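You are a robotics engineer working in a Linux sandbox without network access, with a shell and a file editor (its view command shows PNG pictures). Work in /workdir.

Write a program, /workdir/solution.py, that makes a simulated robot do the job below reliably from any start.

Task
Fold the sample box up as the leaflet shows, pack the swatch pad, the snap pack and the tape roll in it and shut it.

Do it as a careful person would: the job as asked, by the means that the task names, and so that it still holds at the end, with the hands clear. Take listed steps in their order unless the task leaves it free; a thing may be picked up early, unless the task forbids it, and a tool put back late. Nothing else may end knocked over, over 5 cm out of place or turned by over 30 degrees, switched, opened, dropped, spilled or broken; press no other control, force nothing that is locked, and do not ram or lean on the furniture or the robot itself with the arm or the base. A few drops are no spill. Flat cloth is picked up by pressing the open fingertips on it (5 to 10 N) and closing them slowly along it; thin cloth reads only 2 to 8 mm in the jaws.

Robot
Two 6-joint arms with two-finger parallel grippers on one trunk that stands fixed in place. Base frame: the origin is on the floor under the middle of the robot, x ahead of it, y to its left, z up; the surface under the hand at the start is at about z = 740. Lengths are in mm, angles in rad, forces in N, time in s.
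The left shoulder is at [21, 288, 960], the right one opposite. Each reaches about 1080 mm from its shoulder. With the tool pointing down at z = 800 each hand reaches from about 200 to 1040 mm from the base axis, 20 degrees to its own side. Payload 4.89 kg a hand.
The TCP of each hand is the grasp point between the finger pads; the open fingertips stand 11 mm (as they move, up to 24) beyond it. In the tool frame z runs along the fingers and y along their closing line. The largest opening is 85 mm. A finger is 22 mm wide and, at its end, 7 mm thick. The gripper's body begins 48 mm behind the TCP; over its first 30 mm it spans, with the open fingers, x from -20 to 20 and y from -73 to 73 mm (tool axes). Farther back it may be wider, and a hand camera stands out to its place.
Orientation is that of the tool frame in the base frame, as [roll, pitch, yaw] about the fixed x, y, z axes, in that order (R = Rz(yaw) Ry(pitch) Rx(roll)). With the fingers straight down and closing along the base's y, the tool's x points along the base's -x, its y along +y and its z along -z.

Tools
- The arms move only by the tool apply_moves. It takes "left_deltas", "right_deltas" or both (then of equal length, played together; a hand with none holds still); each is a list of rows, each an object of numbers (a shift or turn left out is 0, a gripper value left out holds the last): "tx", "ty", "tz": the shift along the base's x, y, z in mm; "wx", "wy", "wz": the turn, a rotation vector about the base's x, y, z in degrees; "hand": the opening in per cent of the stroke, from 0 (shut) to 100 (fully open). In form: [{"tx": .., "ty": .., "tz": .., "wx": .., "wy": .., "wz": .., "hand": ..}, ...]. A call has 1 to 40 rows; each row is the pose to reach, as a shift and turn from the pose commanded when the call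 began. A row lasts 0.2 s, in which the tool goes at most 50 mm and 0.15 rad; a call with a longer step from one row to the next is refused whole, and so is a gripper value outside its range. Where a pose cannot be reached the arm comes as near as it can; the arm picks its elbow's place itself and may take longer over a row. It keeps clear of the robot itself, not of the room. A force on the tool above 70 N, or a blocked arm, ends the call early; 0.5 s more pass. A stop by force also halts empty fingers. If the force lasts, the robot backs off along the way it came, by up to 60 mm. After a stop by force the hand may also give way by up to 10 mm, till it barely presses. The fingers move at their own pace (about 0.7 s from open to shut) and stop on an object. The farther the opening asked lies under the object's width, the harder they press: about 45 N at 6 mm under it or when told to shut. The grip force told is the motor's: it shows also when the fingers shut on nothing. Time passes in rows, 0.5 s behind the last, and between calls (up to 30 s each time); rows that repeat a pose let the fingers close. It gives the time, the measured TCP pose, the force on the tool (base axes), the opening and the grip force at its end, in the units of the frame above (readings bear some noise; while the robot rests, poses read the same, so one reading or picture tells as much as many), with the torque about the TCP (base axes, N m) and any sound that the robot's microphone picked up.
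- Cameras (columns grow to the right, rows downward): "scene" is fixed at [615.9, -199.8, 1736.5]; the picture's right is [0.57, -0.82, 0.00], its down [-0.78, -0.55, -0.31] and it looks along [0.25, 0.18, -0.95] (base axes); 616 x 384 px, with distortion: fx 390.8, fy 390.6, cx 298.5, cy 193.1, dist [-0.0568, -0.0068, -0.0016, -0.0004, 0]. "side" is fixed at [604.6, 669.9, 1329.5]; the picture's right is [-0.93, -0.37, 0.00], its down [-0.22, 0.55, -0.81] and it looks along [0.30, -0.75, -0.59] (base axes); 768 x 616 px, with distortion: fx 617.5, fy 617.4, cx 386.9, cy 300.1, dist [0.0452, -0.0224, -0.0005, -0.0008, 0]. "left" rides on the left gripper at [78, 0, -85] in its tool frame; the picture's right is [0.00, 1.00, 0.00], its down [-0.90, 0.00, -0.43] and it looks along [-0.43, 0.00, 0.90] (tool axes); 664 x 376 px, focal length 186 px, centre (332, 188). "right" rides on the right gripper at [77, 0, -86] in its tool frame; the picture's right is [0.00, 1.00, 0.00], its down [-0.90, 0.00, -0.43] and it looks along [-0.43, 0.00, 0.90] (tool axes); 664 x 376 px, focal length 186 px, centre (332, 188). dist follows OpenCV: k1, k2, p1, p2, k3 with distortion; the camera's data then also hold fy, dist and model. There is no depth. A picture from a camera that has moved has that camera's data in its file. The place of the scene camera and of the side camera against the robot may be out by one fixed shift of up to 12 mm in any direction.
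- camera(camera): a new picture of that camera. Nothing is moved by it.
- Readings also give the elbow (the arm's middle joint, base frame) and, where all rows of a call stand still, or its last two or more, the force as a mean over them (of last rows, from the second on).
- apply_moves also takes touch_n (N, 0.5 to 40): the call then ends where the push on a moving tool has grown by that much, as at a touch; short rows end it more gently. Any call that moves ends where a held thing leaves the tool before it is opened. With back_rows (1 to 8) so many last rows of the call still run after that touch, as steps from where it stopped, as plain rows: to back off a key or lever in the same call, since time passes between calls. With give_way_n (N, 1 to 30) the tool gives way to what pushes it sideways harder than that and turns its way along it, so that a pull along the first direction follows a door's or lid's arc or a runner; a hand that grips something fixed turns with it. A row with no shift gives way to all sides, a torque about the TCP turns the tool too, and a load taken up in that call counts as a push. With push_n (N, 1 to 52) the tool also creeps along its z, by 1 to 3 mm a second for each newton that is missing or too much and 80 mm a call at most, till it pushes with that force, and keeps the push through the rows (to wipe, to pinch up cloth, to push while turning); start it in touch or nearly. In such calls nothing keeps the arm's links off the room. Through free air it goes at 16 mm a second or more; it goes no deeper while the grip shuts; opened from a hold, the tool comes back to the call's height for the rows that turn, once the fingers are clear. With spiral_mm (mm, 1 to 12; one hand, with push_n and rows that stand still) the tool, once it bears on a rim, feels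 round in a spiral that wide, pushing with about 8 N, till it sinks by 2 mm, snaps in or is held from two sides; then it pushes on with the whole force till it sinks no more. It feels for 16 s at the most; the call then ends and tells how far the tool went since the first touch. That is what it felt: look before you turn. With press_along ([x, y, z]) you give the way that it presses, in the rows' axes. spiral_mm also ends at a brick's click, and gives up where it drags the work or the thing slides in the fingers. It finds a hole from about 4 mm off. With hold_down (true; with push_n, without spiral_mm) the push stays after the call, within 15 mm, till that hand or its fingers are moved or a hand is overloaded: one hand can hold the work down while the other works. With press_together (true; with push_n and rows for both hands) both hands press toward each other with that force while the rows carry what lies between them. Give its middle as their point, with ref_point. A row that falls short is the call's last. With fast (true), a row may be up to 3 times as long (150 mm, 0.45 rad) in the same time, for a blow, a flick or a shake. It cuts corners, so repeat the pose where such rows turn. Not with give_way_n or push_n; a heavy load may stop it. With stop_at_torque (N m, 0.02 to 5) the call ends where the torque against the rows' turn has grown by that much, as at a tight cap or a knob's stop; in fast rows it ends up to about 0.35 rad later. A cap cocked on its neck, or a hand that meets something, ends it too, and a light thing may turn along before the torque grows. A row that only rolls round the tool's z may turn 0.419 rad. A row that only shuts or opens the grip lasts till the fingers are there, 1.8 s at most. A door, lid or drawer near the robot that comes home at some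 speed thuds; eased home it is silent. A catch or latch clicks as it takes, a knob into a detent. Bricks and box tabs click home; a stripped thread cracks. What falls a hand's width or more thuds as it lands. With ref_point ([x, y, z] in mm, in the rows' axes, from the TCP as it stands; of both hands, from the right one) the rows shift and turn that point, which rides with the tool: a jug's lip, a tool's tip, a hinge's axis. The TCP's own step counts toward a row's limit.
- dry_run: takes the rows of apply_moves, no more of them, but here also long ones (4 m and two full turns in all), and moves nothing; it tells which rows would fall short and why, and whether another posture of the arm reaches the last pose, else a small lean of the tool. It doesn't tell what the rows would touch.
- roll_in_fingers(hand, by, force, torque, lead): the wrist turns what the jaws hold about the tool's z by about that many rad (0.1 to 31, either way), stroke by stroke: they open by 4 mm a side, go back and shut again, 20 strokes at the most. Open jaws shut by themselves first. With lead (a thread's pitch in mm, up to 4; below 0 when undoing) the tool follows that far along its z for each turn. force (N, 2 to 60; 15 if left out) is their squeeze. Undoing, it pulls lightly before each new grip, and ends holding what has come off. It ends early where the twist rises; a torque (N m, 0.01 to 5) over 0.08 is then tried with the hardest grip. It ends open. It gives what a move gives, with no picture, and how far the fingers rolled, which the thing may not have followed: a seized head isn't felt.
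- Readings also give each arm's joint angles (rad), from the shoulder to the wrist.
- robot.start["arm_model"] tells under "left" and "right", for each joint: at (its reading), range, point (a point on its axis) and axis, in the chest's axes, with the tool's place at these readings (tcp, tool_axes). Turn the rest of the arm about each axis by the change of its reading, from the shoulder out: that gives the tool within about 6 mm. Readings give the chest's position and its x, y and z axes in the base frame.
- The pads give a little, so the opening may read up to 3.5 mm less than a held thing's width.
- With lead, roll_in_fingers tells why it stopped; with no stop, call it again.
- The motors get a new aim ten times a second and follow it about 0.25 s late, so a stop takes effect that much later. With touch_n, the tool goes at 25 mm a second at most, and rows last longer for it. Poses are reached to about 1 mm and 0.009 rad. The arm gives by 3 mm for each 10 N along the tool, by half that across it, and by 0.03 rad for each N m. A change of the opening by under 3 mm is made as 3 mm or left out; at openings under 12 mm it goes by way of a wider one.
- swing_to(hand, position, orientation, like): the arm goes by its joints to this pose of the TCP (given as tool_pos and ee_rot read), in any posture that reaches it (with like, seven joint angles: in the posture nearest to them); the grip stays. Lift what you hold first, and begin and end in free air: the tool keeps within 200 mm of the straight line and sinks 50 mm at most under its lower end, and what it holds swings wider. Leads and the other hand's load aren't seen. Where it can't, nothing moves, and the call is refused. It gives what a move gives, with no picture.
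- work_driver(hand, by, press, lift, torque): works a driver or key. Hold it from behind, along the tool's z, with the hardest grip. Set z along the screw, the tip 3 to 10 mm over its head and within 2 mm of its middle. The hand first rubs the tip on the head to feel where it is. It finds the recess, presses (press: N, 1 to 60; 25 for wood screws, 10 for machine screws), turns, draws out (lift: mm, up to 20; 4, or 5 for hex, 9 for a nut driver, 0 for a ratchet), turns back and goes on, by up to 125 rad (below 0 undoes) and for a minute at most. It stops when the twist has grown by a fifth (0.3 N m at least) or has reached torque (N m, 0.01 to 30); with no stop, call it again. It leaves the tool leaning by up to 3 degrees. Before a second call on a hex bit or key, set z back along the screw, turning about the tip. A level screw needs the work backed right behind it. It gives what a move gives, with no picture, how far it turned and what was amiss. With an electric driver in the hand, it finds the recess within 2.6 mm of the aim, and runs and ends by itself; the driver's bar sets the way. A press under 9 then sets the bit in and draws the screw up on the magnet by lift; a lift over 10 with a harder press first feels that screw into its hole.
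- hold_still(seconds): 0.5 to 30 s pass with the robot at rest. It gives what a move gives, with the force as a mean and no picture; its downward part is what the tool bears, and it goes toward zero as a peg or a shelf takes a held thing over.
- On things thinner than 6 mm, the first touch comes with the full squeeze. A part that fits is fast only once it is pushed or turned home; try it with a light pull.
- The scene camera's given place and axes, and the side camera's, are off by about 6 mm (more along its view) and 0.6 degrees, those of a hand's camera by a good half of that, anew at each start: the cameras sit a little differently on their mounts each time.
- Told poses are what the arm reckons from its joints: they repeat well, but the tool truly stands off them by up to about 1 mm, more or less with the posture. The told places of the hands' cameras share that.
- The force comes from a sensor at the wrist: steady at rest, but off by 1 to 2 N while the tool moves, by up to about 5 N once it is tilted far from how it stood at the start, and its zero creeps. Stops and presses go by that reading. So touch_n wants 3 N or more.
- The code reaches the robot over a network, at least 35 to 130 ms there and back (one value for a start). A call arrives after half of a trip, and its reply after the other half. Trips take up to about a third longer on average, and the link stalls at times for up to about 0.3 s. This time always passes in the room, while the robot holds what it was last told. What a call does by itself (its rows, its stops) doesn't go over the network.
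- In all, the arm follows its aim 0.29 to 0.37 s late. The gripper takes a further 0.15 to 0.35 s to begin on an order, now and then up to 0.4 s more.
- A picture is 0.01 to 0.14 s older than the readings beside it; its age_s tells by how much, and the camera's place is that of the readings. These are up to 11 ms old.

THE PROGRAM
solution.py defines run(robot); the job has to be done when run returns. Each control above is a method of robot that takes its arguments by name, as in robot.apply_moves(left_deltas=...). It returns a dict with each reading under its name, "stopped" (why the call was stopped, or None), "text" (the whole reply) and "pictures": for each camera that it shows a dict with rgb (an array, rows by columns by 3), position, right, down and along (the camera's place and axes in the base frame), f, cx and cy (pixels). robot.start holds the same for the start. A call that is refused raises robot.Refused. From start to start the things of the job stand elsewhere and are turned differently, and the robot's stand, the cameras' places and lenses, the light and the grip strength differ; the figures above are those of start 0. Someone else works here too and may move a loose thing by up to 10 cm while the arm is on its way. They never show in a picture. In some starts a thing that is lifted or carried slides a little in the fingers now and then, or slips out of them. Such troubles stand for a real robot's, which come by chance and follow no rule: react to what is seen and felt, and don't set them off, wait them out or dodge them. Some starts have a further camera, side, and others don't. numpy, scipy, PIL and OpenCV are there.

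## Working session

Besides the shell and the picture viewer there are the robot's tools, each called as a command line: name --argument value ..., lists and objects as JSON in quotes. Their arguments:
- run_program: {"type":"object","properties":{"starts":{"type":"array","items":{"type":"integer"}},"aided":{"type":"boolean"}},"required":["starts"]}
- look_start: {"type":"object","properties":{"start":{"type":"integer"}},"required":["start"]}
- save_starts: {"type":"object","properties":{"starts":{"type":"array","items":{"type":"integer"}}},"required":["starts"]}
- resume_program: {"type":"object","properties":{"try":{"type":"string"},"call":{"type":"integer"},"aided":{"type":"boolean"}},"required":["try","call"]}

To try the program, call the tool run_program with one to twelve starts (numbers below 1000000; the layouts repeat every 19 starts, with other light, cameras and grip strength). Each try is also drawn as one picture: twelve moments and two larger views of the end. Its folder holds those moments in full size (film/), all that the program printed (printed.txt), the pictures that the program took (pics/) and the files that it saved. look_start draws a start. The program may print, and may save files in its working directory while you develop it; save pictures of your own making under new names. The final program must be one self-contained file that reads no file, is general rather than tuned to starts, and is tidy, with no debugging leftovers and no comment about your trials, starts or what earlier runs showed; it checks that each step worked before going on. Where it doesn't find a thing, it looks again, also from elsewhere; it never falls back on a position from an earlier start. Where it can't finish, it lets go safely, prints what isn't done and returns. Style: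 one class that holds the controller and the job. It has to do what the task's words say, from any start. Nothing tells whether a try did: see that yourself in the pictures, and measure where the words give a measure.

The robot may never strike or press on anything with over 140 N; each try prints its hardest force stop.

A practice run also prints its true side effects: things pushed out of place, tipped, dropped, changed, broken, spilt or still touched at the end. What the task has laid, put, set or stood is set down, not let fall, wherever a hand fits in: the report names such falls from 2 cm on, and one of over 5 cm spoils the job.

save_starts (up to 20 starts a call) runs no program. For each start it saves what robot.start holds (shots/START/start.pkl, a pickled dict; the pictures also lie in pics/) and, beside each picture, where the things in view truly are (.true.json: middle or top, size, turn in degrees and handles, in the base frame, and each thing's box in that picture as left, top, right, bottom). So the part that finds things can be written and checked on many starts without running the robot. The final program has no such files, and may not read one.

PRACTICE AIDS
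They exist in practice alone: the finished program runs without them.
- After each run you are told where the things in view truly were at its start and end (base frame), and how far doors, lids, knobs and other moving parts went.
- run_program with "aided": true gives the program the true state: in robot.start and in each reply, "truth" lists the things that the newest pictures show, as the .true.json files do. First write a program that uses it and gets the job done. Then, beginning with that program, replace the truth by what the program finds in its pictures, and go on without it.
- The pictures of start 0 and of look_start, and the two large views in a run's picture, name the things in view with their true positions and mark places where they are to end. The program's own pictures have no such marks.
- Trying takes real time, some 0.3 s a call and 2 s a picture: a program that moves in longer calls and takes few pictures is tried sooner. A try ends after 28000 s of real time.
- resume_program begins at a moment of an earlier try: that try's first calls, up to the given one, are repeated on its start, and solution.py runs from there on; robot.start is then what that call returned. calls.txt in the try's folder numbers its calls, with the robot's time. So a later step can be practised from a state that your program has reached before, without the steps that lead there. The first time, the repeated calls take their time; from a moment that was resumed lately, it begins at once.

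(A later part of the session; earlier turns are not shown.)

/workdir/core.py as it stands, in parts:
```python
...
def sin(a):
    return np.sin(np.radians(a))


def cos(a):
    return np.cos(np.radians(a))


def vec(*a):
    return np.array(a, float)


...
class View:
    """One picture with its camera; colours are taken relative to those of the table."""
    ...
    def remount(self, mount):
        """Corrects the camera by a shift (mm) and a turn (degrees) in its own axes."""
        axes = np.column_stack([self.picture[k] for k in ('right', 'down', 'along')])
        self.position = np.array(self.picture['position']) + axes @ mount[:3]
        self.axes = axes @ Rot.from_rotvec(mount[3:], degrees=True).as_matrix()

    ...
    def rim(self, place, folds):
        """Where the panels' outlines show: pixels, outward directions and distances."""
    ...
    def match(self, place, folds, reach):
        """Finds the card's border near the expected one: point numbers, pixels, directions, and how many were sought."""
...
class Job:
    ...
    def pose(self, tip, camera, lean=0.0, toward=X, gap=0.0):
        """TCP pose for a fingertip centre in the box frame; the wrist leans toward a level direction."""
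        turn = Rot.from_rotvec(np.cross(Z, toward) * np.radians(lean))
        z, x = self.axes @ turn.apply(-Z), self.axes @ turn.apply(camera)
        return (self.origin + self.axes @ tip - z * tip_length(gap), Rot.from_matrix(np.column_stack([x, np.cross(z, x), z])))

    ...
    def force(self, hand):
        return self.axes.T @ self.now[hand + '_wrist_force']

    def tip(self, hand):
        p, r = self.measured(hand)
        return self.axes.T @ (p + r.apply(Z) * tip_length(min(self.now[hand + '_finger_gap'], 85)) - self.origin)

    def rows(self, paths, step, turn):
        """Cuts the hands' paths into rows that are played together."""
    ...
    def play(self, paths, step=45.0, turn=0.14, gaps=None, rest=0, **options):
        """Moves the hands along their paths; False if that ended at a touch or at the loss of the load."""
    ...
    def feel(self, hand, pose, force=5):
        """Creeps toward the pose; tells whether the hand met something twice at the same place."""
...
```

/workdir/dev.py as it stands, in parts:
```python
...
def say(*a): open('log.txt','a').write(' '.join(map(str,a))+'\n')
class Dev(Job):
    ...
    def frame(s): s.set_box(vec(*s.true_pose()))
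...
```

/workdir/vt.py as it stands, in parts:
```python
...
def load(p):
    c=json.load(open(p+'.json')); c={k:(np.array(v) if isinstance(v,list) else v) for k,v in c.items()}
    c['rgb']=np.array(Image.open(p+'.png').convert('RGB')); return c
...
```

```bash
cd /workdir && cat dev.py solution.py mock.py; cat L FL; cat sheet.py vt.py
```

```text
import numpy as np, pickle
from core import *
np.set_printoptions(precision=1, suppress=True, linewidth=200)
SH={'sample box '+k:v for k,v in {'left side':'Ls','right side':'Rs','left front ear':'Lfe','right front ear':'Rfe','front wall':'FW','wall top':'WT','inner wall':'IW','left back ear':'Lbe','right back ear':'Rbe','back wall':'BW','lid':'Lid','left lid wing':'Lw','right lid wing':'Rw','lid flap':'Flap'}.items()}
PIV={'Ls':(-86.5,0),'Rs':(86.5,0),'FW':(0,-81.5),'BW':(0,81.5)}
def say(*a): open('log.txt','a').write(' '.join(map(str,a))+'\n')
class Dev(Job):
    def __init__(s, robot):
        super().__init__(robot); s.reply=robot.start; s.n=0; s.last={}; s.ang={}; s.quiet=False
    def arm_model(s): return s.robot.start.get('arm_model') or pickle.load(open('/workdir/shots/0/start.pkl','rb'))['arm_model']
    def truth(s): return {SH.get(t['name'],t['name']):t for t in s.reply.get('truth',[])}
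    def true_pose(s):
        T=s.truth(); b=T['sample box']; A=[(0,0)]; B=[b['centre'][:2]]
        pv=dict(PIV)
        if 'BW' in T and abs(T['BW']['now'])<2:
            pv['Lid']=(0,132.6)
            if 'Lid' in T and abs(T['Lid']['now'])<2: pv.update(Flap=(0,285.7),Lw=(-82,209.3),Rw=(82,209.3))
        if 'FW' in T and abs(T['FW']['now'])<2: pv['WT']=(0,-132.6)
        for k,v in pv.items():
            if k in T: A.append(v); B.append(T[k]['pivot'][:2])
        A=np.array(A)@[1,1j]; B=np.array(B)@[1,1j]
        q=np.sum((B-B.mean())*np.conj(A-A.mean()))+3000*np.exp(1j*np.radians(b['yaw'])); q/=abs(q); o=B.mean()-q*A.mean()
        return o.real,o.imag,np.degrees(np.angle(q))
    def frame(s): s.set_box(vec(*s.true_pose()))
    def call(s,name,**args):
        o=s.reply=super().call(name,**args); s.n+=1
        t=f'{s.n:3d} '+(name[:4]+args.get('camera','') if name!='apply_moves' else '')
        if hasattr(s,'axes'):
            for h in HANDS:
                if h+'_deltas' in args or np.linalg.norm(o.get(h+'_wrist_force',0))>4:
                    t+=f" {h[0] if h+'_deltas' not in args else h[0].upper()}{s.tip(h).round(1) if getattr(s,'fine',0) else s.tip(h).round().astype(int)}F{s.force(h).round().astype(int)}"+(f"g{o[h+'_finger_gap']:.0f}" if o[h+'_finger_gap']>1 else '')
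            T=s.truth()
            if 'sample box' in T:
                x,y,a=s.true_pose(); e=s.axes.T@(vec(x,y,TABLE)-s.origin); da=(a-np.degrees(np.arctan2(-s.axes[0,1],s.axes[1,1]))+180)%360-180
                if max(abs(e[0]),abs(e[1]),abs(da)*2)>1.5: t+=f' box({e[0]:.0f},{e[1]:.0f},{da:.1f})'
                if T['sample box']['tilt']: t+=f" tilt{T['sample box']['tilt']}"
            for k,x in T.items():
                if 'now' in x:
                    s.ang[k]=x['now']
                    if abs(x['now']-s.last.get(k,0))>1.5: t+=f" {k}={x['now']:.0f}"; s.last[k]=x['now']
        if getattr(s,'least',99)<15: t+=f' clear={s.least:.0f}'
        if o['stopped']: t+=' STOP '+('touch' if 'as much as was asked' in o['stopped'] else o['stopped'])
        for k in o:
            if k.startswith(('left_','right_','chest','text','stopped','time_s','truth','pictures','taken')) or 'allow a turn' in k: continue
            t+=f' [{k}: {o[k]}]'
        open('full.txt','a').write(' '.join(t.split()).replace('[ ','[')+'\n')
        if not s.quiet or '[' in t.split('F[')[-1] or ' STOP s' in t: say(' '.join(t.split()).replace('[ ','['))
        return o
    def pic(s,c): return s.call('camera',camera=c)['pictures'][c]
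    def angles(s): say('ANG',' '.join(f'{k}={v:.0f}' for k,v in s.ang.items() if abs(v)>1))
    def view(s,c):
        v=super().view(c); s.k=getattr(s,'k',0)+1
        s.tp=vec(*s.true_pose()) if 'sample box' in s.truth() else None
        pickle.dump(dict(cam=c,pic=v.picture,sph=np.vstack([s.body(h,s.joints(h)) for h in HANDS]),mount=s.mounts[c],place=s.place,folds=dict(s.folds),true=s.tp,ang=dict(s.ang),truth=s.truth()),open(f'view{s.k:02d}.pkl','wb'))
        return v
    def fit(s,views,place,*a,**k):
        r=super().fit(views,place,*a,**k)
        e=None if s.tp is None else (r[0]-s.tp+[0,0,180])%[1e9,1e9,360] if 0 else r[0]-s.tp
        if e is not None: e[2]=(e[2]+180)%360-180
        say(f'{s.n} fit v{s.k} err',e if e is not None else r[0],f'share {r[3]:.2f} of {sum(m[3] for m in s.debug[0])}',r[2] if 'mount' in k else np.round(list(r[1].values())).astype(int))
        return r
import sys; sys.path.insert(0,'/workdir')
from dev import *
def run(robot):
    d=Dev(robot); d.quiet=True
    d.survey(); F,B=d.front,d.back; say(d.edge,d.things)
    d.station=-80*d.axes[1,1]
    d.drag(d.berth(d.station)); d.stand_by(B,300)
    for h in (F,B): d.calibrate(h)
    d.stand_by(F); d.locate(F); d.edge=d.find_edge(d.seen); say(d.edge)
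    d.square_up(); d.stand_by(F)
    for sx in (-1,1): d.fold_side(sx)
    d.fold_front_ears(); d.angles(); d.raise_front(); d.roll_front(); d.fold_back_ears()
    for sx in (1,-1): d.fold_wing(sx)
    d.fold_flap(); d.raise_back(); d.angles()
    for n in THINGS: d.pack(n)
    d.shut(); d.angles()
import numpy as np, pickle, core
from core import *
np.set_printoptions(precision=1, suppress=True, linewidth=200)
class Mock:
    class Refused(Exception): pass
    def __init__(s,n=0):
        s.start=pickle.load(open(f'/workdir/shots/{n}/start.pkl','rb')); s.now={k:v for k,v in s.start.items() if k not in('pictures','arm_model')}
        s.arms={h:Arm(s.start['arm_model'][h],np.array(s.start['chest position'])) for h in HANDS}; s.t=0; s.calls=0
    def apply_moves(s,**a):
        o=dict(s.now); s.calls+=1
        for h in HANDS:
            if h+'_deltas' not in a: continue
            p0=np.array(o[h+'_tool_pos']); r0=Rot.from_euler('xyz',o[h+'_ee_rot']); q7=np.array(o[h+'_joint angles']); q=q7[s.arms[h].used]
            for r in a[h+'_deltas']:
                p=p0+[r['tx'],r['ty'],r['tz']]; R=Rot.from_rotvec([r['wx'],r['wy'],r['wz']],degrees=True)*r0
                q=s.arms[h].solve((p,R),q)
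                if 'hand' in r: o[h+'_finger_gap']=r['hand']*.85
            q7[s.arms[h].used]=q; o[h+'_joint angles']=q7; o[h+'_tool_pos']=p; o[h+'_ee_rot']=R.as_euler('xyz'); n=len(a[h+'_deltas'])
        s.t+=n*.2+.6; s.now=o; return o
class MJob(Job):
    worst=99
    def objection(s,rows,gaps):
        r=super().objection(rows,gaps); return r
    def call(s,name,**a):
        s.worst=min(s.worst,s.least); return super().call(name,**a)
    def pair(s,poses,gaps={}):
        b={}
        for h in HANDS:
            A=s.arms[h]; q=A.at.copy()
            rows=Job.rows(s,{h:[(poses[h][0],UPRIGHT),poses[h]]},45,.14)[h]
            q=np.array(s.now[h+'_joint angles'])[A.used]
            for r in rows:
                q=A.solve(r,q)
                if q is None: return 'reach '+h
            b[h]=A.spheres(q,gaps.get(h,0))
        a,c=b['left'],b['right']; D=np.linalg.norm(a[:,None,:3]-c[None,:,:3],axis=2)-a[:,None,3]-c[None,:,3]
        i,j=np.unravel_index(D.argmin(),D.shape); f=lambda p:(s.axes.T@(p[:3]-s.origin)).round()
        return round(D.min()),int(i),f(a[i]),int(j),f(c[j])
#!/bin/bash
r=$(ls -dt /workdir/runs/*${1}* | head -1); echo $r; cat $r/log.txt; tail -5 $r/printed.txt | cut -c1-200
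#!/bin/bash
# FL from to [run]
r=$(ls -dt /workdir/runs/*${3}* | head -1); sed 's/ [lr]\[[^]]*\]F\[[^]]*\]//' $r/full.txt | sed -n "$1,$2p" | cut -c1-170
import sys,glob,os
from PIL import Image, ImageDraw
# usage: sheet.py [run] [pattern] [crop x0,y0,x1,y1] [cols] [width]
runs=sorted(glob.glob('/workdir/runs/*'),key=os.path.getmtime)
a=sys.argv[1:]+['']*5
run=[r for r in runs if a[0] in os.path.basename(r)][-1]
fs=[]
for p in (a[1] or '*').split(','): fs+=sorted(glob.glob(f'{run}/pics/{p}.png'))
fs=[f for f in fs if '/000_' not in f]
cols=int(a[3] or 3); w=int(a[4] or 500)
ims=[]
for f in fs:
    im=Image.open(f).convert('RGB')
    if a[2]: im=im.crop(tuple(map(int,a[2].split(','))))
    im=im.resize((w,int(w*im.size[1]/im.size[0])),Image.LANCZOS); ImageDraw.Draw(im).text((3,3),os.path.basename(f),fill=(255,0,0)); ims.append(im)
h=max(i.size[1] for i in ims); cols=min(cols,len(ims))
W=Image.new('RGB',(cols*w,h*((len(ims)+cols-1)//cols)))
for j,im in enumerate(ims): W.paste(im,((j%cols)*w,(j//cols)*h))
W.save('/workdir/v/a.png'); print(run,len(ims),W.size)
import numpy as np, cv2, json
from PIL import Image
def load(p):
    c=json.load(open(p+'.json')); c={k:(np.array(v) if isinstance(v,list) else v) for k,v in c.items()}
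    c['rgb']=np.array(Image.open(p+'.png').convert('RGB')); return c
def proj(c,P):
    d=np.asarray(P,float)-c['position']; z=d@c['along']; x=d@c['right']/z; y=d@c['down']/z
    if 'dist' in c:
        k1,k2,p1,p2,k3=c['dist']; r2=x*x+y*y; g=1+k1*r2+k2*r2*r2+k3*r2**3
        x,y=x*g+2*p1*x*y+p2*(r2+2*x*x), y*g+p1*(r2+2*y*y)+2*p2*x*y
    return np.stack([c['cx']+c['f']*x,c['cy']+c.get('fy',c['f'])*y],-1)
def rect(c,o,yaw,xr,yr,s=3,z=743):
    a=np.radians(yaw); ex=np.array([np.cos(a),np.sin(a),0]); ey=np.array([-np.sin(a),np.cos(a),0])
    X,Y=np.meshgrid(np.arange(xr[0],xr[1],1/s),np.arange(yr[0],yr[1],1/s),indexing='ij')
    P=np.array([o[0],o[1],z])+X[...,None]*ex+Y[...,None]*ey
    uv=proj(c,P).astype(np.float32)
    return cv2.remap(c['rgb'],uv[...,0],uv[...,1],cv2.INTER_CUBIC)
```

```bash
cd /workdir && ./L 046; ./FL 60 160 046
```

```text
/workdir/runs/046_start5
5 fit v1 err [-14.   -6.1   0.4] share 0.99 of 235 [-0.   4.7 14.2 -0.8 -0.   0. ]
(np.float64(522.0), np.float64(0.038000000000000256), np.float32(0.57228535)) {'swatch pad': (array([872.6, 320.8, 759. ]), 12.528807640075684), 'snap pack': (array([ 915.6, -341.8,  759. ]), 108.4349479675293), 'tape roll': (array([ 896., -213.,  759.]), 180.0)}
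27 fit v4 err [-0.2 -0.7  0.3] share 0.84 of 394 [-2.6 -0.4  6.8  0.1 -0.4  0.1]
38 fit v7 err [ 0.2 -0.5 -0.1] share 0.83 of 350 [ 2.2  0.4 -2.9 -0.  -0.1  0. ]
43 fit v8 err [-1.  -2.5  0.1] share 0.93 of 101 []
(np.float64(537.0), np.float64(0.038000000000000256), np.float32(0.18455717))
55 fit v9 err [-0.9 -1.3  0.1] share 0.97 of 138 []
67 fit v10 err [-0.8 -1.4 -0. ] share 0.96 of 135 []
76 fit v11 err [-1.9 -1.9  0.3] share 0.91 of 76 []
99 fit v12 err [-1.2 -2.3  0.1] share 0.86 of 139 [83]
    self.peel(self.front, crease, sx * X, 50, -X, 55)
    ~~~~~~~~~^^^^^^^^^^^^^^^^^^^^^^^^^^^^^^^^^^^^^^^^
  File "/workdir/core.py", line 607, in peel
    raise Halt('a panel does not come off the table')
core.Halt: a panel does not come off the table
60 R[6 -35 133]F[0 0 0]
61 R[11 -35 76]F[0 0 0]
62 R[11 -35 15]F[0 0 0]
63 R[11 -35 6]F[0 0 1] STOP touch
64 L[10 160 6]F[-3 0 8] R[11 -35 5]F[0 -4 8]
65 L[10 160 6]F[0 -1 8] R[8 -34 5]F[4 -2 9]
66 L[9 160 132]F[0 0 0] R[5 -34 133]F[0 -1 0] box(-0,2,-0.1)
67 cameright box(4,1,0.8)
68 R[6 -34 133]F[0 -1 0]
69 R[25 -200 130]F[0 0 1]
70 L[9 160 133]F[-1 0 0]
71 L[45 -9 80]F[-1 2 1] box(1,2,0.0)
72 L[45 -9 16]F[-2 1 0] box(1,2,0.0)
73 L[45 -9 9]F[-1 1 2] STOP touch
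74 L[45 -9 9]F[-10 4 36]
75 L[45 -9 9]F[0 1 35]
76 cameright
77 R[25 -200 130]F[0 0 0] box(2,2,-0.3)
78 R[-160 -8 75]F[0 0 0] box(2,2,-0.3)
79 R[-159 -8 6]F[0 0 0] box(2,2,-0.3)
80 R[-155 -8 6]F[0 0 0] box(2,2,-0.3)
81 R[-156 -8 -4]F[0 0 0] box(2,2,-0.3)
82 R[-147 -8 -3]F[0 0 0] box(2,2,-0.3) STOP touch
83 R[-147 -8 -3]F[0 0 0] box(2,2,-0.3) STOP touch
84 R[-126 -8 34]F[-6 0 3] box(2,2,-0.3) Ls=56
85 R[-159 -8 50]F[0 0 0] box(2,2,-0.3) Ls=25
86 R[-152 -8 3]F[0 0 0] box(2,2,-0.3)
87 R[-66 -8 25]F[-5 0 5] box(2,2,-0.3) Ls=137 Lfe=-5 Lbe=-5
88 hold r[-65 -8 24]F[-5 0 5] box(2,2,-0.3)
89 R[-143 -8 40]F[0 0 0] box(2,2,-0.3) Ls=82 Lfe=-1 Lbe=-1
90 R[-144 -8 75]F[1 0 0] box(2,2,-0.3)
91 R[26 -200 130]F[-1 0 0] box(2,2,-0.3)
92 L[42 -7 60]F[-1 1 0] box(-0,3,-0.3)
93 L[42 -7 79]F[-2 1 0] box(-0,3,-0.3)
94 L[-45 -8 80]F[-1 1 0] box(-0,3,-0.3)
95 L[-45 -9 16]F[-1 1 1] box(-0,3,-0.3)
96 L[-45 -9 10]F[-1 2 2] box(-0,3,-0.3) STOP touch
97 L[-45 -9 9]F[-10 4 34] box(0,3,-0.4)
98 L[-45 -9 9]F[-8 2 35] box(0,3,-0.4)
99 cameright box(0,3,-0.4)
100 R[27 -201 130]F[0 0 0] box(1,2,-0.1)
101 R[159 -8 75]F[0 0 0] box(1,2,-0.1)
102 R[159 -8 5]F[0 0 0] box(1,2,-0.1)
103 R[156 -8 6]F[0 1 0] box(1,2,-0.1)
104 R[155 -8 0]F[-1 0 2] box(1,2,-0.1) STOP touch
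105 R[149 -8 1]F[2 0 0] box(1,2,-0.1) STOP touch
106 R[149 -8 0]F[3 0 0] box(1,2,-0.1) STOP touch
107 R[125 -8 39]F[0 0 0] box(1,2,-0.2)
108 R[159 -8 50]F[0 0 0] box(1,2,-0.3)
109 R[160 -8 6]F[0 0 0] box(1,2,-0.3)
110 R[156 -8 6]F[0 0 0] box(1,2,-0.3)
111 R[155 -8 0]F[1 0 1] box(1,2,-0.3) STOP touch
112 R[149 -8 0]F[2 0 1] box(1,2,-0.3) STOP touch
113 R[149 -8 0]F[3 0 1] box(1,2,-0.3) STOP touch
114 R[124 -8 39]F[0 0 -1] box(1,2,-0.4)
115 R[159 -8 50]F[0 0 0] box(1,2,-0.4)
116 R[159 -8 6]F[0 0 0] box(1,2,-0.4)
117 R[155 -8 6]F[0 1 0] box(1,2,-0.4)
118 R[155 -8 0]F[1 0 1] box(1,2,-0.4) STOP touch
119 R[149 -8 0]F[2 0 0] box(1,2,-0.5) STOP touch
120 R[149 -8 0]F[3 0 0] box(1,2,-0.4) STOP touch
121 R[124 -8 39]F[0 0 0] box(1,2,-0.5)
122 R[159 -8 50]F[0 0 0] box(1,2,-0.5)
123 R[159 -8 6]F[0 1 0] box(1,2,-0.5)
124 R[155 -8 6]F[0 1 0] box(1,2,-0.5)
125 R[155 -8 0]F[0 1 1] box(1,2,-0.5) STOP touch
126 R[149 -8 0]F[2 0 1] box(1,2,-0.5) STOP touch
127 R[149 -8 0]F[4 0 0] box(1,2,-0.5) STOP touch
128 R[125 -8 39]F[0 0 0] box(1,2,-0.5)
129 R[159 -9 50]F[0 0 0] box(1,2,-0.5)
130 R[160 -8 6]F[0 0 0] box(1,2,-0.5)
131 R[155 -8 7]F[0 0 0] box(1,2,-0.5)
132 R[156 -8 0]F[1 0 2] box(1,2,-0.5) STOP touch
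133 R[149 -8 1]F[3 1 0] box(1,2,-0.5) STOP touch
134 R[149 -8 1]F[3 0 1] box(1,2,-0.5) STOP touch
135 R[124 -8 38]F[0 0 -1] box(1,2,-0.6)
136 R[159 -8 50]F[0 0 0] box(1,2,-0.6)
137 R[160 -8 6]F[0 0 0] box(1,2,-0.6)
138 R[155 -9 6]F[0 0 0] box(1,2,-0.6)
139 R[155 -8 0]F[1 0 2] box(2,2,-0.7) STOP touch
140 R[149 -8 1]F[3 0 0] box(2,2,-0.7) STOP touch
141 R[149 -8 1]F[3 0 0] box(2,2,-0.7) STOP touch
142 R[124 -8 38]F[0 0 0] box(2,2,-0.7)
143 R[159 -8 49]F[0 0 0] box(2,2,-0.7)
144 R[159 -8 5]F[0 0 0] box(2,2,-0.7)
145 R[156 -8 6]F[0 1 0] box(2,2,-0.7)
146 R[155 -8 0]F[1 0 2] box(2,2,-0.7) STOP touch
147 R[149 -8 1]F[3 0 1] box(2,2,-0.7) STOP touch
148 R[149 -8 1]F[3 1 0] box(2,2,-0.7) STOP touch
149 R[125 -8 39]F[0 0 -1] box(1,2,-0.9)
150 R[159 -8 49]F[0 0 0] box(1,2,-0.9)
151 R[159 -8 6]F[0 1 1] box(1,2,-0.9)
152 R[155 -8 6]F[0 1 0] box(1,2,-0.9)
153 R[155 -8 0]F[1 0 2] box(1,2,-0.9) STOP touch
154 R[149 -8 1]F[3 0 1] box(1,2,-0.9) STOP touch
155 R[149 -8 1]F[3 1 0] box(1,2,-0.9) STOP touch
156 R[124 -8 38]F[0 0 0] box(1,2,-0.9)
157 R[159 -8 49]F[0 1 0] box(1,2,-0.9)
158 R[159 -8 6]F[0 0 0] box(1,2,-0.9)
```

```bash
cd /workdir && grep -n "def peel" -A32 core_v1.py; grep -n "def fold_side" -A14 core_v1.py;  grep -n "def pin" -A14 core_v1.py
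```

```text
386:    def peel(self, hand, crease, out, length, camera, upto, press=3.5):
387-        """Lifts a flat panel by friction on its edge, with the fingers' narrow side; returns the crease as felt."""
388-        def at(r, h):
389-            return self.pose(crease + out * (r + 11) + Z * h, camera)
390-        self.travel(hand, at(length + 35, 6), gap=0)
391-        self.play({hand: at(length + 8, 6)}, step=10)
392-        for attempt in range(8):
393-            self.play({hand: at(length + 8, -4)}, step=1.5, touch_n=4)
394-            floor = self.tip(hand)[2]
395-            if not self.feel(hand, at(length - 12, floor + 1.0)):
396-                raise Halt('a panel is not where it should be')
397-            error = (self.tip(hand) - crease) @ out - 11.5 - length
398-            crease = crease + out * (np.clip(error, -1, 1) if attempt else error)
399-            angles = np.r_[0, 0, 0, 3, np.linspace(8, upto, int(upto / 6))]
400-            radii = length - np.interp(angles, [10, 38], [5, press])
401-            self.play({hand: [at(length, floor)] + [at(r * cos(a), floor + r * sin(a)) for a, r in zip(angles, radii)]}, step=8)
402-            if self.force(hand) @ out > 1.2:
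403-                return crease
404-            self.play({hand: [at(length + 8, length), at(length + 8, 6)]}, step=15)
405-        raise Halt('a panel does not come off the table')
406-
407-    def sweep(self, hand, crease, out, length, upto, camera, radius=36.0, dwell=0):
408-        """Gets under a peeled panel and pushes it over."""
409-        half = 11 if abs(camera @ out) > 0.5 else 7
410-        def at(r, h):
411-            return self.pose(crease + out * (r + half) + Z * h, camera)
412-        height = self.tip(hand)[2]
413-        self.play({hand: self.shifted(hand, out * (length + 32 - (self.tip(hand) - crease) @ out))}, step=15)
414-        self.play({hand: [at(length + 25, height), at(length + 8, 4)]}, step=20)
415-        path = [at(length * cos(a), np.clip(length * sin(a) - 12, 4, radius)) for a in (25, 35, 45, 55, 65, 75, 90)]
416-        path += [at(radius * cos(min(a, 160)) + 1.5 * sin(a), 1.5 + radius * sin(a) - 1.5 * cos(a)) for a in np.linspace(90, upto, 8)[1:]]
417-        self.play({hand: path}, step=6, rest=1)
418-        if dwell:
422:    def fold_side(self, sx):
423-        self.hold(self.back, -sx * 45, 0, -sx * X)
424-        crease = self.peel(self.front, vec(sx * 86.5, -8, 0), sx * X, 50, -X, 55)
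425-        self.sweep(self.front, crease, sx * X, 50, 146, -Y, dwell=12)
426-        self.stand_by(self.front)
427-        self.lift_off(self.back, 70)
428-
429-    def fold_ear(self, hand, sx, sy, upto=150, tilt=16):
430-        """Sweeps the ear round, touching it low down so that the side keeps its lean."""
431-        def at(a):
432-            radius, lean, height = (np.interp(a, [70, 125], v) for v in ([44, 38], [tilt, 0], [9, 20]))
433-            inward = radius * sin(a) - 1.5 * cos(a) - 7 * np.clip(3 * cos(a), -1, 1)
434-            ahead = radius * cos(a) + 1.5 * sin(a) + 11 * np.clip(3 * sin(a), -1, 1)
435-            return self.pose(vec(sx * (86.5 - inward), sy * (78.2 + ahead), height), self.own(hand), lean, sx * X)
436-        self.travel(hand, at(-30), gap=0)
```

```bash
cd /workdir && ls runs | tail -12; cat seq3.py; grep -n -B7 "Rs=5[0-9]\|Rs=4[0-9]" runs/044*/full.txt | sed 's/ [lr]\[[^]]*\]F\[[^]]*\]//' | head -40; grep -n -B14 "Rs=5[0-9]\|Rs=4[0-9]" runs/041*/full.txt | sed 's/ [lr]\[[^]]*\]F\[[^]]*\]//' | head -30
```

```text
035_start5
036_start5
037_start5
038_start5
039_start5
040_start5
041_start5
042_start5
043_start5
044_start5
045_start5
046_start5
import sys; sys.path.insert(0,'/workdir')
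from dev import *
def run(robot):
    d=Dev(robot); d.frame(); F,B=d.front,d.back
    d.quiet=True
    d.stand_by(F); d.stand_by(B)
    d.drag(635,-80,-2); say(d.true_pose()); d.frame()
    d.stand_by(F)
    for sx in (-1,1): d.fold_side(sx); d.frame()
    d.hold(B,0,55,Y)
    for sx in (1,-1): d.fold_ear(F,sx,-1); d.frame(); d.nudge_side(F,sx,-40)
    d.raise_front(); d.frame(); d.angles()
    d.roll_front(); d.angles(); say(d.n)
    d.lift_off(B,70); d.frame()
    for sx in (1,-1): d.fold_ear(B,sx,1,158,5); d.frame(); d.angles()
    d.stand_by(B,420); d.lift_off(F,50); say(d.n)
    for sx in (1,-1): d.frame(); d.crease_wing(sx)
    say(d.n); d.frame(); d.crease_flap(); d.angles()
59-59 R[155 -8 0]F[1 0 1] STOP touch
60-60 R[148 -8 1]F[2 0 1] STOP touch
61-61 R[148 -8 1]F[3 0 1] STOP touch
62-62 R[124 -8 38]F[0 0 0]
63-63 R[155 -8 6]F[0 0 0]
64-64 R[156 -8 0]F[1 0 1] STOP touch
65-65 R[148 -8 0]F[3 0 0] STOP touch
66-66 R[148 -8 1]F[3 0 1] STOP touch
67-67 R[124 -8 37]F[0 0 0] Rs=2
68-68 R[155 -8 5]F[1 0 0]
69-69 R[155 -8 0]F[1 0 2] STOP touch
70-70 R[148 -8 1]F[3 0 0] STOP touch
71-71 R[148 -8 0]F[3 1 1] STOP touch
72-72 R[148 -8 0]F[3 1 0] STOP touch
73:73 R[127 -8 41]F[7 0 4] Rs=56
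```

```bash
cd /workdir && cp solution.py full_dev.py && cat > solution.py <<'E'
import sys; sys.path.insert(0,'/workdir')
from dev import *
def run(robot):
    d=Dev(robot); d.quiet=True; d.frame(); d.fine=1; hand=d.front
    crease=vec(86.5,-8,0); out=X; length=50
    def trial(over=5,lean=0,yaw=0,dz=0,step=8,gap=0,dy=0,angles=(0,0,0,3,8,12)):
        cam=Rot.from_rotvec(Z*np.radians(yaw)).apply(-X)
        def at(r,h):
            return d.pose(crease+Y*dy+out*(r+11*cos(lean))+Z*(h+11*abs(sin(lean))),cam,lean,-out,gap)
        d.play({hand:at(60,6)},step=15,gaps={hand:gap} if abs(gap-d.now[hand+'_finger_gap'])>3 else None)
        d.play({hand:at(59,-4)},step=1.5,touch_n=4)
        floor=d.aim[hand][0][2]-at(0,0)[0][2]
        d.feel(hand,at(42,floor+1))
        edge=(d.aim[hand][0]-at(0,0)[0])@(d.axes@out)-0.5
        r=edge-over
        d.play({hand:[at(edge,floor+dz)]+[at(r*cos(a),floor+dz+r*sin(a)) for a in angles]},step=step,rest=2)
        res=f"{d.ang['Rs']:.0f}/{d.force(hand)[0]:.0f}"
        d.play({hand:at(62,12)},step=15)
        return res
    for kw in [{},dict(over=3),dict(over=2),dict(over=7),dict(lean=3),dict(lean=8),dict(lean=-2),dict(dz=-1.5),dict(yaw=10),dict(yaw=30),dict(angles=(0,0,0,0,0,1,2,3,4,5,6,8,10,12)),dict(angles=(0,0,0,12)),dict(dy=30),dict(gap=30),dict(gap=30,over=3)]:
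        say(kw,[trial(**kw) for _ in range(4)])
E
```

```text
(no output)
```

resume_program --try "046_start5" --call 103 --aided true

```text
start 5: the program ran to its end; ended at 857 s after 361 calls; force stops 0; side effects: trim box is still touched; picture: runs/047_start5/film.png
truly, at the start (base frame, mm): sample box middle [711.0, -153.0, 741.0], turned 1.0 degrees; swatch pad middle [892.0, 331.0, 749.0], turned 13.0 degrees; sample box inside top [710.0, -151.0, 743.0], turned 1.0 degrees; snap pack middle [946.0, -335.0, 749.0], turned -39.0 degrees; tape roll middle [912.0, -209.0, 750.0], turned 45.0 degrees; sample box inner wall middle [713.0, -317.0, 741.0], turned to -0.0 degrees (shut 90.0, open 0.0); sample box left front ear middle [600.0, -262.0, 741.0], turned to -0.0 degrees (shut 90.0, open 0.0); sample box wall top middle [712.0, -289.0, 741.0], turned to -0.0 degrees (shut 90.0, open 0.0); sample box front wall middle [712.0, -260.0, 741.0], turned to -0.0 degrees (shut 90.0, open 0.0); sample box lid flap middle [706.0, 154.0, 741.0], turned to 0.0 degrees (shut 90.0, open 0.0); sample box lid middle [707.0, 57.0, 741.0], turned to 0.0 degrees (shut 90.0, open 0.0); sample box left lid wing middle [606.0, 58.0, 741.0], turned to 0.0 degrees (shut 90.0, open 0.0); sample box left side middle [598.0, -154.0, 741.0], turned to 0.0 degrees (shut 90.0, open 0.0); sample box right front ear middle [824.0, -258.0, 741.0], turned to -0.0 degrees (shut 90.0, open 0.0); sample box right lid wing middle [809.0, 61.0, 741.0], turned to 0.0 degrees (shut 90.0, open 0.0); sample box back wall middle [709.0, -45.0, 741.0], turned to -0.0 degrees (shut 90.0, open 0.0)
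truly, at the end (base frame, mm): sample box middle [636.0, -80.0, 741.0], turned -4.0 degrees; swatch pad middle [892.0, 331.0, 749.0], turned 13.0 degrees; sample box inside top [636.0, -78.0, 743.0], turned -4.0 degrees; snap pack middle [946.0, -335.0, 749.0], turned -39.0 degrees; tape roll middle [912.0, -209.0, 750.0], turned 45.0 degrees; sample box left side middle [546.0, -74.0, 767.0], turned to 81.5 degrees (shut 90.0, open 0.0); sample box right side middle [747.0, -88.0, 741.0], turned to -0.0 degrees (shut 90.0, open 0.0); sample box left back ear middle [553.0, 33.0, 767.0], turned to -0.7 degrees (shut 90.0, open 0.0); sample box back wall middle [643.0, 27.0, 741.0], turned to 0.0 degrees (shut 90.0, open 0.0); sample box left front ear middle [538.0, -181.0, 767.0], turned to -0.7 degrees (shut 90.0, open 0.0); sample box front wall middle [628.0, -187.0, 742.0], turned to 0.0 degrees (shut 90.0, open 0.0); sample box right back ear middle [755.0, 19.0, 742.0], turned to 0.0 degrees (shut 90.0, open 0.0); sample box right front ear middle [740.0, -195.0, 742.0], turned to 0.0 degrees (shut 90.0, open 0.0); sample box wall top middle [626.0, -216.0, 742.0], turned to -0.0 degrees (shut 90.0, open 0.0); sample box inner wall middle [624.0, -244.0, 742.0], turned to -0.0 degrees (shut 90.0, open 0.0); sample box lid middle [650.0, 129.0, 742.0], turned to -0.0 degrees (shut 90.0, open 0.0)
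truly, parts that move: sample box inner wall turns from 90 (shut) to 0 (open) degrees: -0 at the start, -0 to -0 on the way, -0 at the end; sample box left front ear turns from 90 (shut) to 0 (open) degrees: -0 at the start, -6.2 to -0 on the way, -0.7 at the end; sample box wall top turns from 90 (shut) to 0 (open) degrees: -0 at the start, -0 to -0 on the way, -0 at the end; sample box front wall turns from 90 (shut) to 0 (open) degrees: -0 at the start, -0 to 0.1 on the way, 0 at the end; sample box lid flap turns from 90 (shut) to 0 (open) degrees: 0 at the start, 0 to 0 on the way, 0 at the end; sample box lid turns from 90 (shut) to 0 (open) degrees: 0 at the start, 0 to 0 on the way, -0 at the end; sample box left lid wing turns from 90 (shut) to 0 (open) degrees: 0 at the start, 0 to 0.1 on the way, 0.1 at the end; sample box left side turns from 90 (shut) to 0 (open) degrees: 0 at the start, 0 to 137.6 on the way, 81.5 at the end
```

```bash
cd /workdir && ./L
```

```text
/workdir/runs/047_start5
{} ['12/14', '10/16', '11/16', '10/16']
{'over': 3} ['10/12', '10/12', '10/11', '11/12']
{'over': 2} ['9/9', '10/11', '10/10', '9/10']
{'over': 7} ['11/17', '12/18', '11/20', '11/19']
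{'lean': 3} ['11/16', '11/17', '10/15', '11/16']
{'lean': 8} ['12/15', '11/17', '12/16', '10/18']
{'lean': -2} ['11/15', '11/14', '12/17', '12/16']
{'dz': -1.5} ['9/16', '9/16', '9/15', '9/16']
{'yaw': 10} ['11/15', '11/15', '11/14', '11/16']
{'yaw': 30} ['11/14', '-0/0', '12/13', '-0/0']
{'angles': (0, 0, 0, 0, 0, 1, 2, 3, 4, 5, 6, 8, 10, 12)} ['11/15', '11/15', '10/14', '11/14']
{'angles': (0, 0, 0, 12)} ['11/15', '11/16', '11/14', '11/14']
{'dy': 30} ['11/15', '11/14', '11/16', '12/15']
{'gap': 30} ['11/17', '11/16', '10/15', '12/17']
{'gap': 30, 'over': 3} ['10/10', '10/10', '10/10', '10/10']
```

```bash
cd /workdir && cat > solution.py <<'E'
import sys; sys.path.insert(0,'/workdir')
from dev import *
def run(robot):
    d=Dev(robot); d.quiet=True; d.frame(); d.fine=1; hand=d.front
    crease=vec(86.5,-8,0); out=X; length=50
    def trial(over=5,lean=0,yaw=0,dz=0,step=8,gap=0,dy=0,angles=(0,0,0,3,8,12),more=()):
        cam=Rot.from_rotvec(Z*np.radians(yaw)).apply(-X)
        def at(r,h):
            return d.pose(crease+Y*dy+out*(r+11*cos(lean))+Z*(h+11*abs(sin(lean))),cam,lean,-out,gap)
        d.play({hand:at(60,6)},step=15,gaps={hand:gap} if abs(gap-d.now[hand+'_finger_gap'])>3 else None)
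        d.play({hand:at(59,-4)},step=1.5,touch_n=4)
        floor=d.aim[hand][0][2]-at(0,0)[0][2]
        d.feel(hand,at(42,floor+1))
        edge=(d.aim[hand][0]-at(0,0)[0])@(d.axes@out)-0.5
        r=edge-over
        d.play({hand:[at(edge,floor+dz)]+[at(r*cos(a),floor+dz+r*sin(a)) for a in angles]},step=step,rest=2)
        def st():
            t=d.tip(hand); a=d.ang['Rs']
            return f" {a:.1f}/{d.force(hand)[0]:.0f}/s{((t[2]-floor-1.5)*cos(a)-(t[0]-97.5)*sin(a)):.1f}"
        res=f"fl{floor:.1f} e{edge:.1f} tipz{d.tip(hand)[2]:.1f}"+st()
        for a in more:
            d.play({hand:at(r*cos(a),floor+dz+r*sin(a))},rest=1); res+=st()
        d.play({hand:at(62,25)},step=15)
        return res+f" rest{d.ang['Rs']:.1f}"
    for kw in [dict(angles=(0,0,0,3,8,14,20,26))]*3+[dict(angles=(0,0,0),more=(3,6,9,12,15,18,21,24))]*2:
        say(kw,trial(**kw))
E
```

```text
(no output)
```

resume_program --try "046_start5" --call 103 --aided true

```text
start 5: the program ran to its end; ended at 287 s after 46 calls; force stops 0; side effects: trim box is still touched; picture: runs/048_start5/film.png
truly, at the start (base frame, mm): sample box middle [711.0, -153.0, 741.0], turned 1.0 degrees; swatch pad middle [892.0, 331.0, 749.0], turned 13.0 degrees; sample box inside top [710.0, -151.0, 743.0], turned 1.0 degrees; snap pack middle [946.0, -335.0, 749.0], turned -39.0 degrees; tape roll middle [912.0, -209.0, 750.0], turned 45.0 degrees; sample box inner wall middle [713.0, -317.0, 741.0], turned to -0.0 degrees (shut 90.0, open 0.0); sample box left front ear middle [600.0, -262.0, 741.0], turned to -0.0 degrees (shut 90.0, open 0.0); sample box wall top middle [712.0, -289.0, 741.0], turned to -0.0 degrees (shut 90.0, open 0.0); sample box front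 wall middle [712.0, -260.0, 741.0], turned to -0.0 degrees (shut 90.0, open 0.0); sample box lid flap middle [706.0, 154.0, 741.0], turned to 0.0 degrees (shut 90.0, open 0.0); sample box lid middle [707.0, 57.0, 741.0], turned to 0.0 degrees (shut 90.0, open 0.0); sample box left lid wing middle [606.0, 58.0, 741.0], turned to 0.0 degrees (shut 90.0, open 0.0); sample box left side middle [598.0, -154.0, 741.0], turned to 0.0 degrees (shut 90.0, open 0.0); sample box right front ear middle [824.0, -258.0, 741.0], turned to -0.0 degrees (shut 90.0, open 0.0); sample box right lid wing middle [809.0, 61.0, 741.0], turned to 0.0 degrees (shut 90.0, open 0.0); sample box back wall middle [709.0, -45.0, 741.0], turned to -0.0 degrees (shut 90.0, open 0.0)
truly, at the end (base frame, mm): sample box middle [636.0, -78.0, 741.0], turned -2.0 degrees; swatch pad middle [892.0, 331.0, 749.0], turned 13.0 degrees; sample box inside top [636.0, -77.0, 743.0], turned -2.0 degrees; snap pack middle [946.0, -335.0, 749.0], turned -39.0 degrees; tape roll middle [912.0, -209.0, 750.0], turned 45.0 degrees; sample box left side middle [546.0, -76.0, 767.0], turned to 81.7 degrees (shut 90.0, open 0.0); sample box right side middle [748.0, -82.0, 746.0], turned to 9.5 degrees (shut 90.0, open 0.0); sample box left back ear middle [549.0, 31.0, 767.0], turned to -0.8 degrees (shut 90.0, open 0.0); sample box back wall middle [639.0, 29.0, 741.0], turned to 0.0 degrees (shut 90.0, open 0.0); sample box left front ear middle [542.0, -183.0, 767.0], turned to -0.8 degrees (shut 90.0, open 0.0); sample box right front ear middle [744.0, -189.0, 746.0], turned to 0.0 degrees (shut 90.0, open 0.0); sample box front wall middle [633.0, -186.0, 742.0], turned to 0.0 degrees (shut 90.0, open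 0.0); sample box right back ear middle [751.0, 25.0, 746.0], turned to 0.0 degrees (shut 90.0, open 0.0); sample box wall top middle [632.0, -214.0, 742.0], turned to -0.0 degrees (shut 90.0, open 0.0); sample box inner wall middle [631.0, -243.0, 742.0], turned to -0.0 degrees (shut 90.0, open 0.0); sample box lid middle [643.0, 131.0, 742.0], turned to -0.0 degrees (shut 90.0, open 0.0)
truly, parts that move: sample box inner wall turns from 90 (shut) to 0 (open) degrees: -0 at the start, -0 to -0 on the way, -0 at the end; sample box left front ear turns from 90 (shut) to 0 (open) degrees: -0 at the start, -0.8 to -0 on the way, -0.8 at the end; sample box wall top turns from 90 (shut) to 0 (open) degrees: -0 at the start, -0 to -0 on the way, -0 at the end; sample box front wall turns from 90 (shut) to 0 (open) degrees: -0 at the start, -0 to -0 on the way, 0 at the end; sample box lid flap turns from 90 (shut) to 0 (open) degrees: 0 at the start, 0 to 0 on the way, 0 at the end; sample box lid turns from 90 (shut) to 0 (open) degrees: 0 at the start, 0 to 0 on the way, -0 at the end; sample box left lid wing turns from 90 (shut) to 0 (open) degrees: 0 at the start, 0 to 0 on the way, 0 at the end; sample box left side turns from 90 (shut) to 0 (open) degrees: 0 at the start, 0 to 81.7 on the way, 81.7 at the end
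```

```bash
cd /workdir && ./L
```

```text
/workdir/runs/048_start5
{'angles': (0, 0, 0, 3, 8, 14, 20, 26)} fl0.0 e50.0 tipz19.2 0.0/0/s17.7 rest0.0
{'angles': (0, 0, 0, 3, 8, 14, 20, 26)} fl-0.3 e50.0 tipz19.4 0.0/0/s18.2 rest0.0
{'angles': (0, 0, 0, 3, 8, 14, 20, 26)} fl-0.3 e49.8 tipz18.7 2.1/-0/s16.0 rest2.1
{'angles': (0, 0, 0), 'more': (3, 6, 9, 12, 15, 18, 21, 24)} fl-0.1 e49.9 tipz1.6 3.0/15/s-2.4 5.1/15/s-2.7 7.9/14/s-2.7 9.9/14/s-2.4 13.1/14/s-2.3 16.2/14/s-2.6 18.5/14/s-2.3 21.1/14/s-2.3 24.3/14/s-2.2 rest6.4
{'angles': (0, 0, 0), 'more': (3, 6, 9, 12, 15, 18, 21, 24)} fl-0.2 e49.1 tipz0.6 6.7/16/s-6.5 9.4/14/s-6.4 11.9/14/s-6.4 14.5/14/s-6.3 17.1/14/s-6.1 20.1/13/s-5.9 22.0/13/s-6.0 24.8/13/s-5.7 27.6/13/s-5.6 rest9.5
```

```bash
cd /workdir
cat > t6.py <<'E'
import sys,glob,pickle
from core import *
np.set_printoptions(precision=2, suppress=True, linewidth=200)
run=glob.glob(f'runs/{sys.argv[1]}*')[0]
D=[pickle.load(open(f,'rb')) for f in sorted(glob.glob(run+'/view*.pkl'))]
for cam in ('right','left'):
    ds=[d for d in D if d['cam']==cam]
    V=[View(d['pic'],d['mount'],d['sph']) for d in ds]
    m=np.zeros(9); M0=V[0].matrix.copy()
    def setp(m):
        for v in V:
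            v.remount(m[:6]); v.matrix=M0.copy(); v.matrix[0,0]*=1+m[6]/100; v.matrix[1,1]*=1+m[6]/100
    for free in ([0,1,2,3,4,5],[0,1,2,3,4,5,7],[0,1,2,3,4,5,6,7]):
        m=np.zeros(9)
        for reach in (10,4,2):
            setp(m); M=[v.match(d['true'],d['folds'],reach) for v,d in zip(V,ds)]
            def res(x,split=False):
                m[free]=x; setp(m)
                r=[((v.rim(d['true'],d['folds'])[0][f]-p)*n).sum(1)+m[7] for v,d,(f,p,n,_) in zip(V,ds,M)]
                return r if split else np.concatenate(r)
            x=least_squares(res,m[free],loss='cauchy',f_scale=reach/4,diff_step=None,x_scale=1.0).x
        r=res(x,True)
        print(cam,m,'rms',np.array([np.sqrt(np.mean(np.clip(a,-1,1)**2)) for a in r]),'n',[(len(a),k[3]) for a,k in zip(r,M)] if len(free)==6 else '')
    if cam=='right':
        ims=[]
        for v,d,(f,p,n,_),a in list(zip(V,ds,M,r))[:4]:
            im=cv2.resize(v.picture['rgb'],None,fx=1.5,fy=1.5)
            for q,nn,e in zip(p,n,a):
                q=(q+.5)*1.5-.5
                cv2.line(im,tuple(np.round(q).astype(int)),tuple(np.round(q-nn*e*15).astype(int)),(0,0,255),1)
            ims.append(im)
        cv2.imwrite('v/a.png',np.vstack([np.hstack(ims[:2]),np.hstack(ims[2:])])[...,::-1])
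print(D[1]['pic'].keys(), {k:v for k,v in D[1]['pic'].items() if k!='rgb'})
E
python3 t6.py 046
```

```text
right [-2.04 -0.12  6.89  0.04 -0.39  0.27  0.    0.    0.  ] rms [0.58 0.54 0.86 0.65 0.44 0.5  0.57 0.65] n [(136, np.int64(136)), (164, np.int64(164)), (87, np.int64(87)), (99, np.int64(101)), (137, np.int64(137)), (134, np.int64(134)), (74, np.int64(76)), (135, np.int64(135))]
right [-2.12 -0.68  5.1  -0.26 -0.48  0.3   0.    0.94  0.  ] rms [0.54 0.45 0.6  0.46 0.4  0.44 0.41 0.52] n 
right [-2.36 -1.53  2.92 -0.46 -0.43  0.29  0.88  1.    0.  ] rms [0.55 0.42 0.58 0.45 0.4  0.43 0.38 0.49] n 
left [ 1.75  0.29 -3.07 -0.03  0.05  0.01  0.    0.    0.  ] rms [0.55 0.5  0.53] n [(121, np.int64(122)), (140, np.int64(140)), (85, np.int64(85))]
left [ 1.94 -0.08 -3.92 -0.2   0.03 -0.01  0.    0.44  0.  ] rms [0.55 0.47 0.54] n 
left [ 1.96  0.47 -2.57 -0.1   0.05 -0.05 -0.69  0.57  0.  ] rms [0.58 0.43 0.53] n 
dict_keys(['position', 'right', 'down', 'along', 'f', 'cx', 'cy', 'age_s', 'rgb']) {'position': array([ 594. ,   29.4, 1000.3]), 'right': array([ 1.  , -0.03,  0.  ]), 'down': array([-0.03, -0.9 ,  0.43]), 'along': array([-0.01, -0.43, -0.9 ]), 'f': 186.2, 'cx': 332.0, 'cy': 188.0, 'age_s': 0.046}
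```

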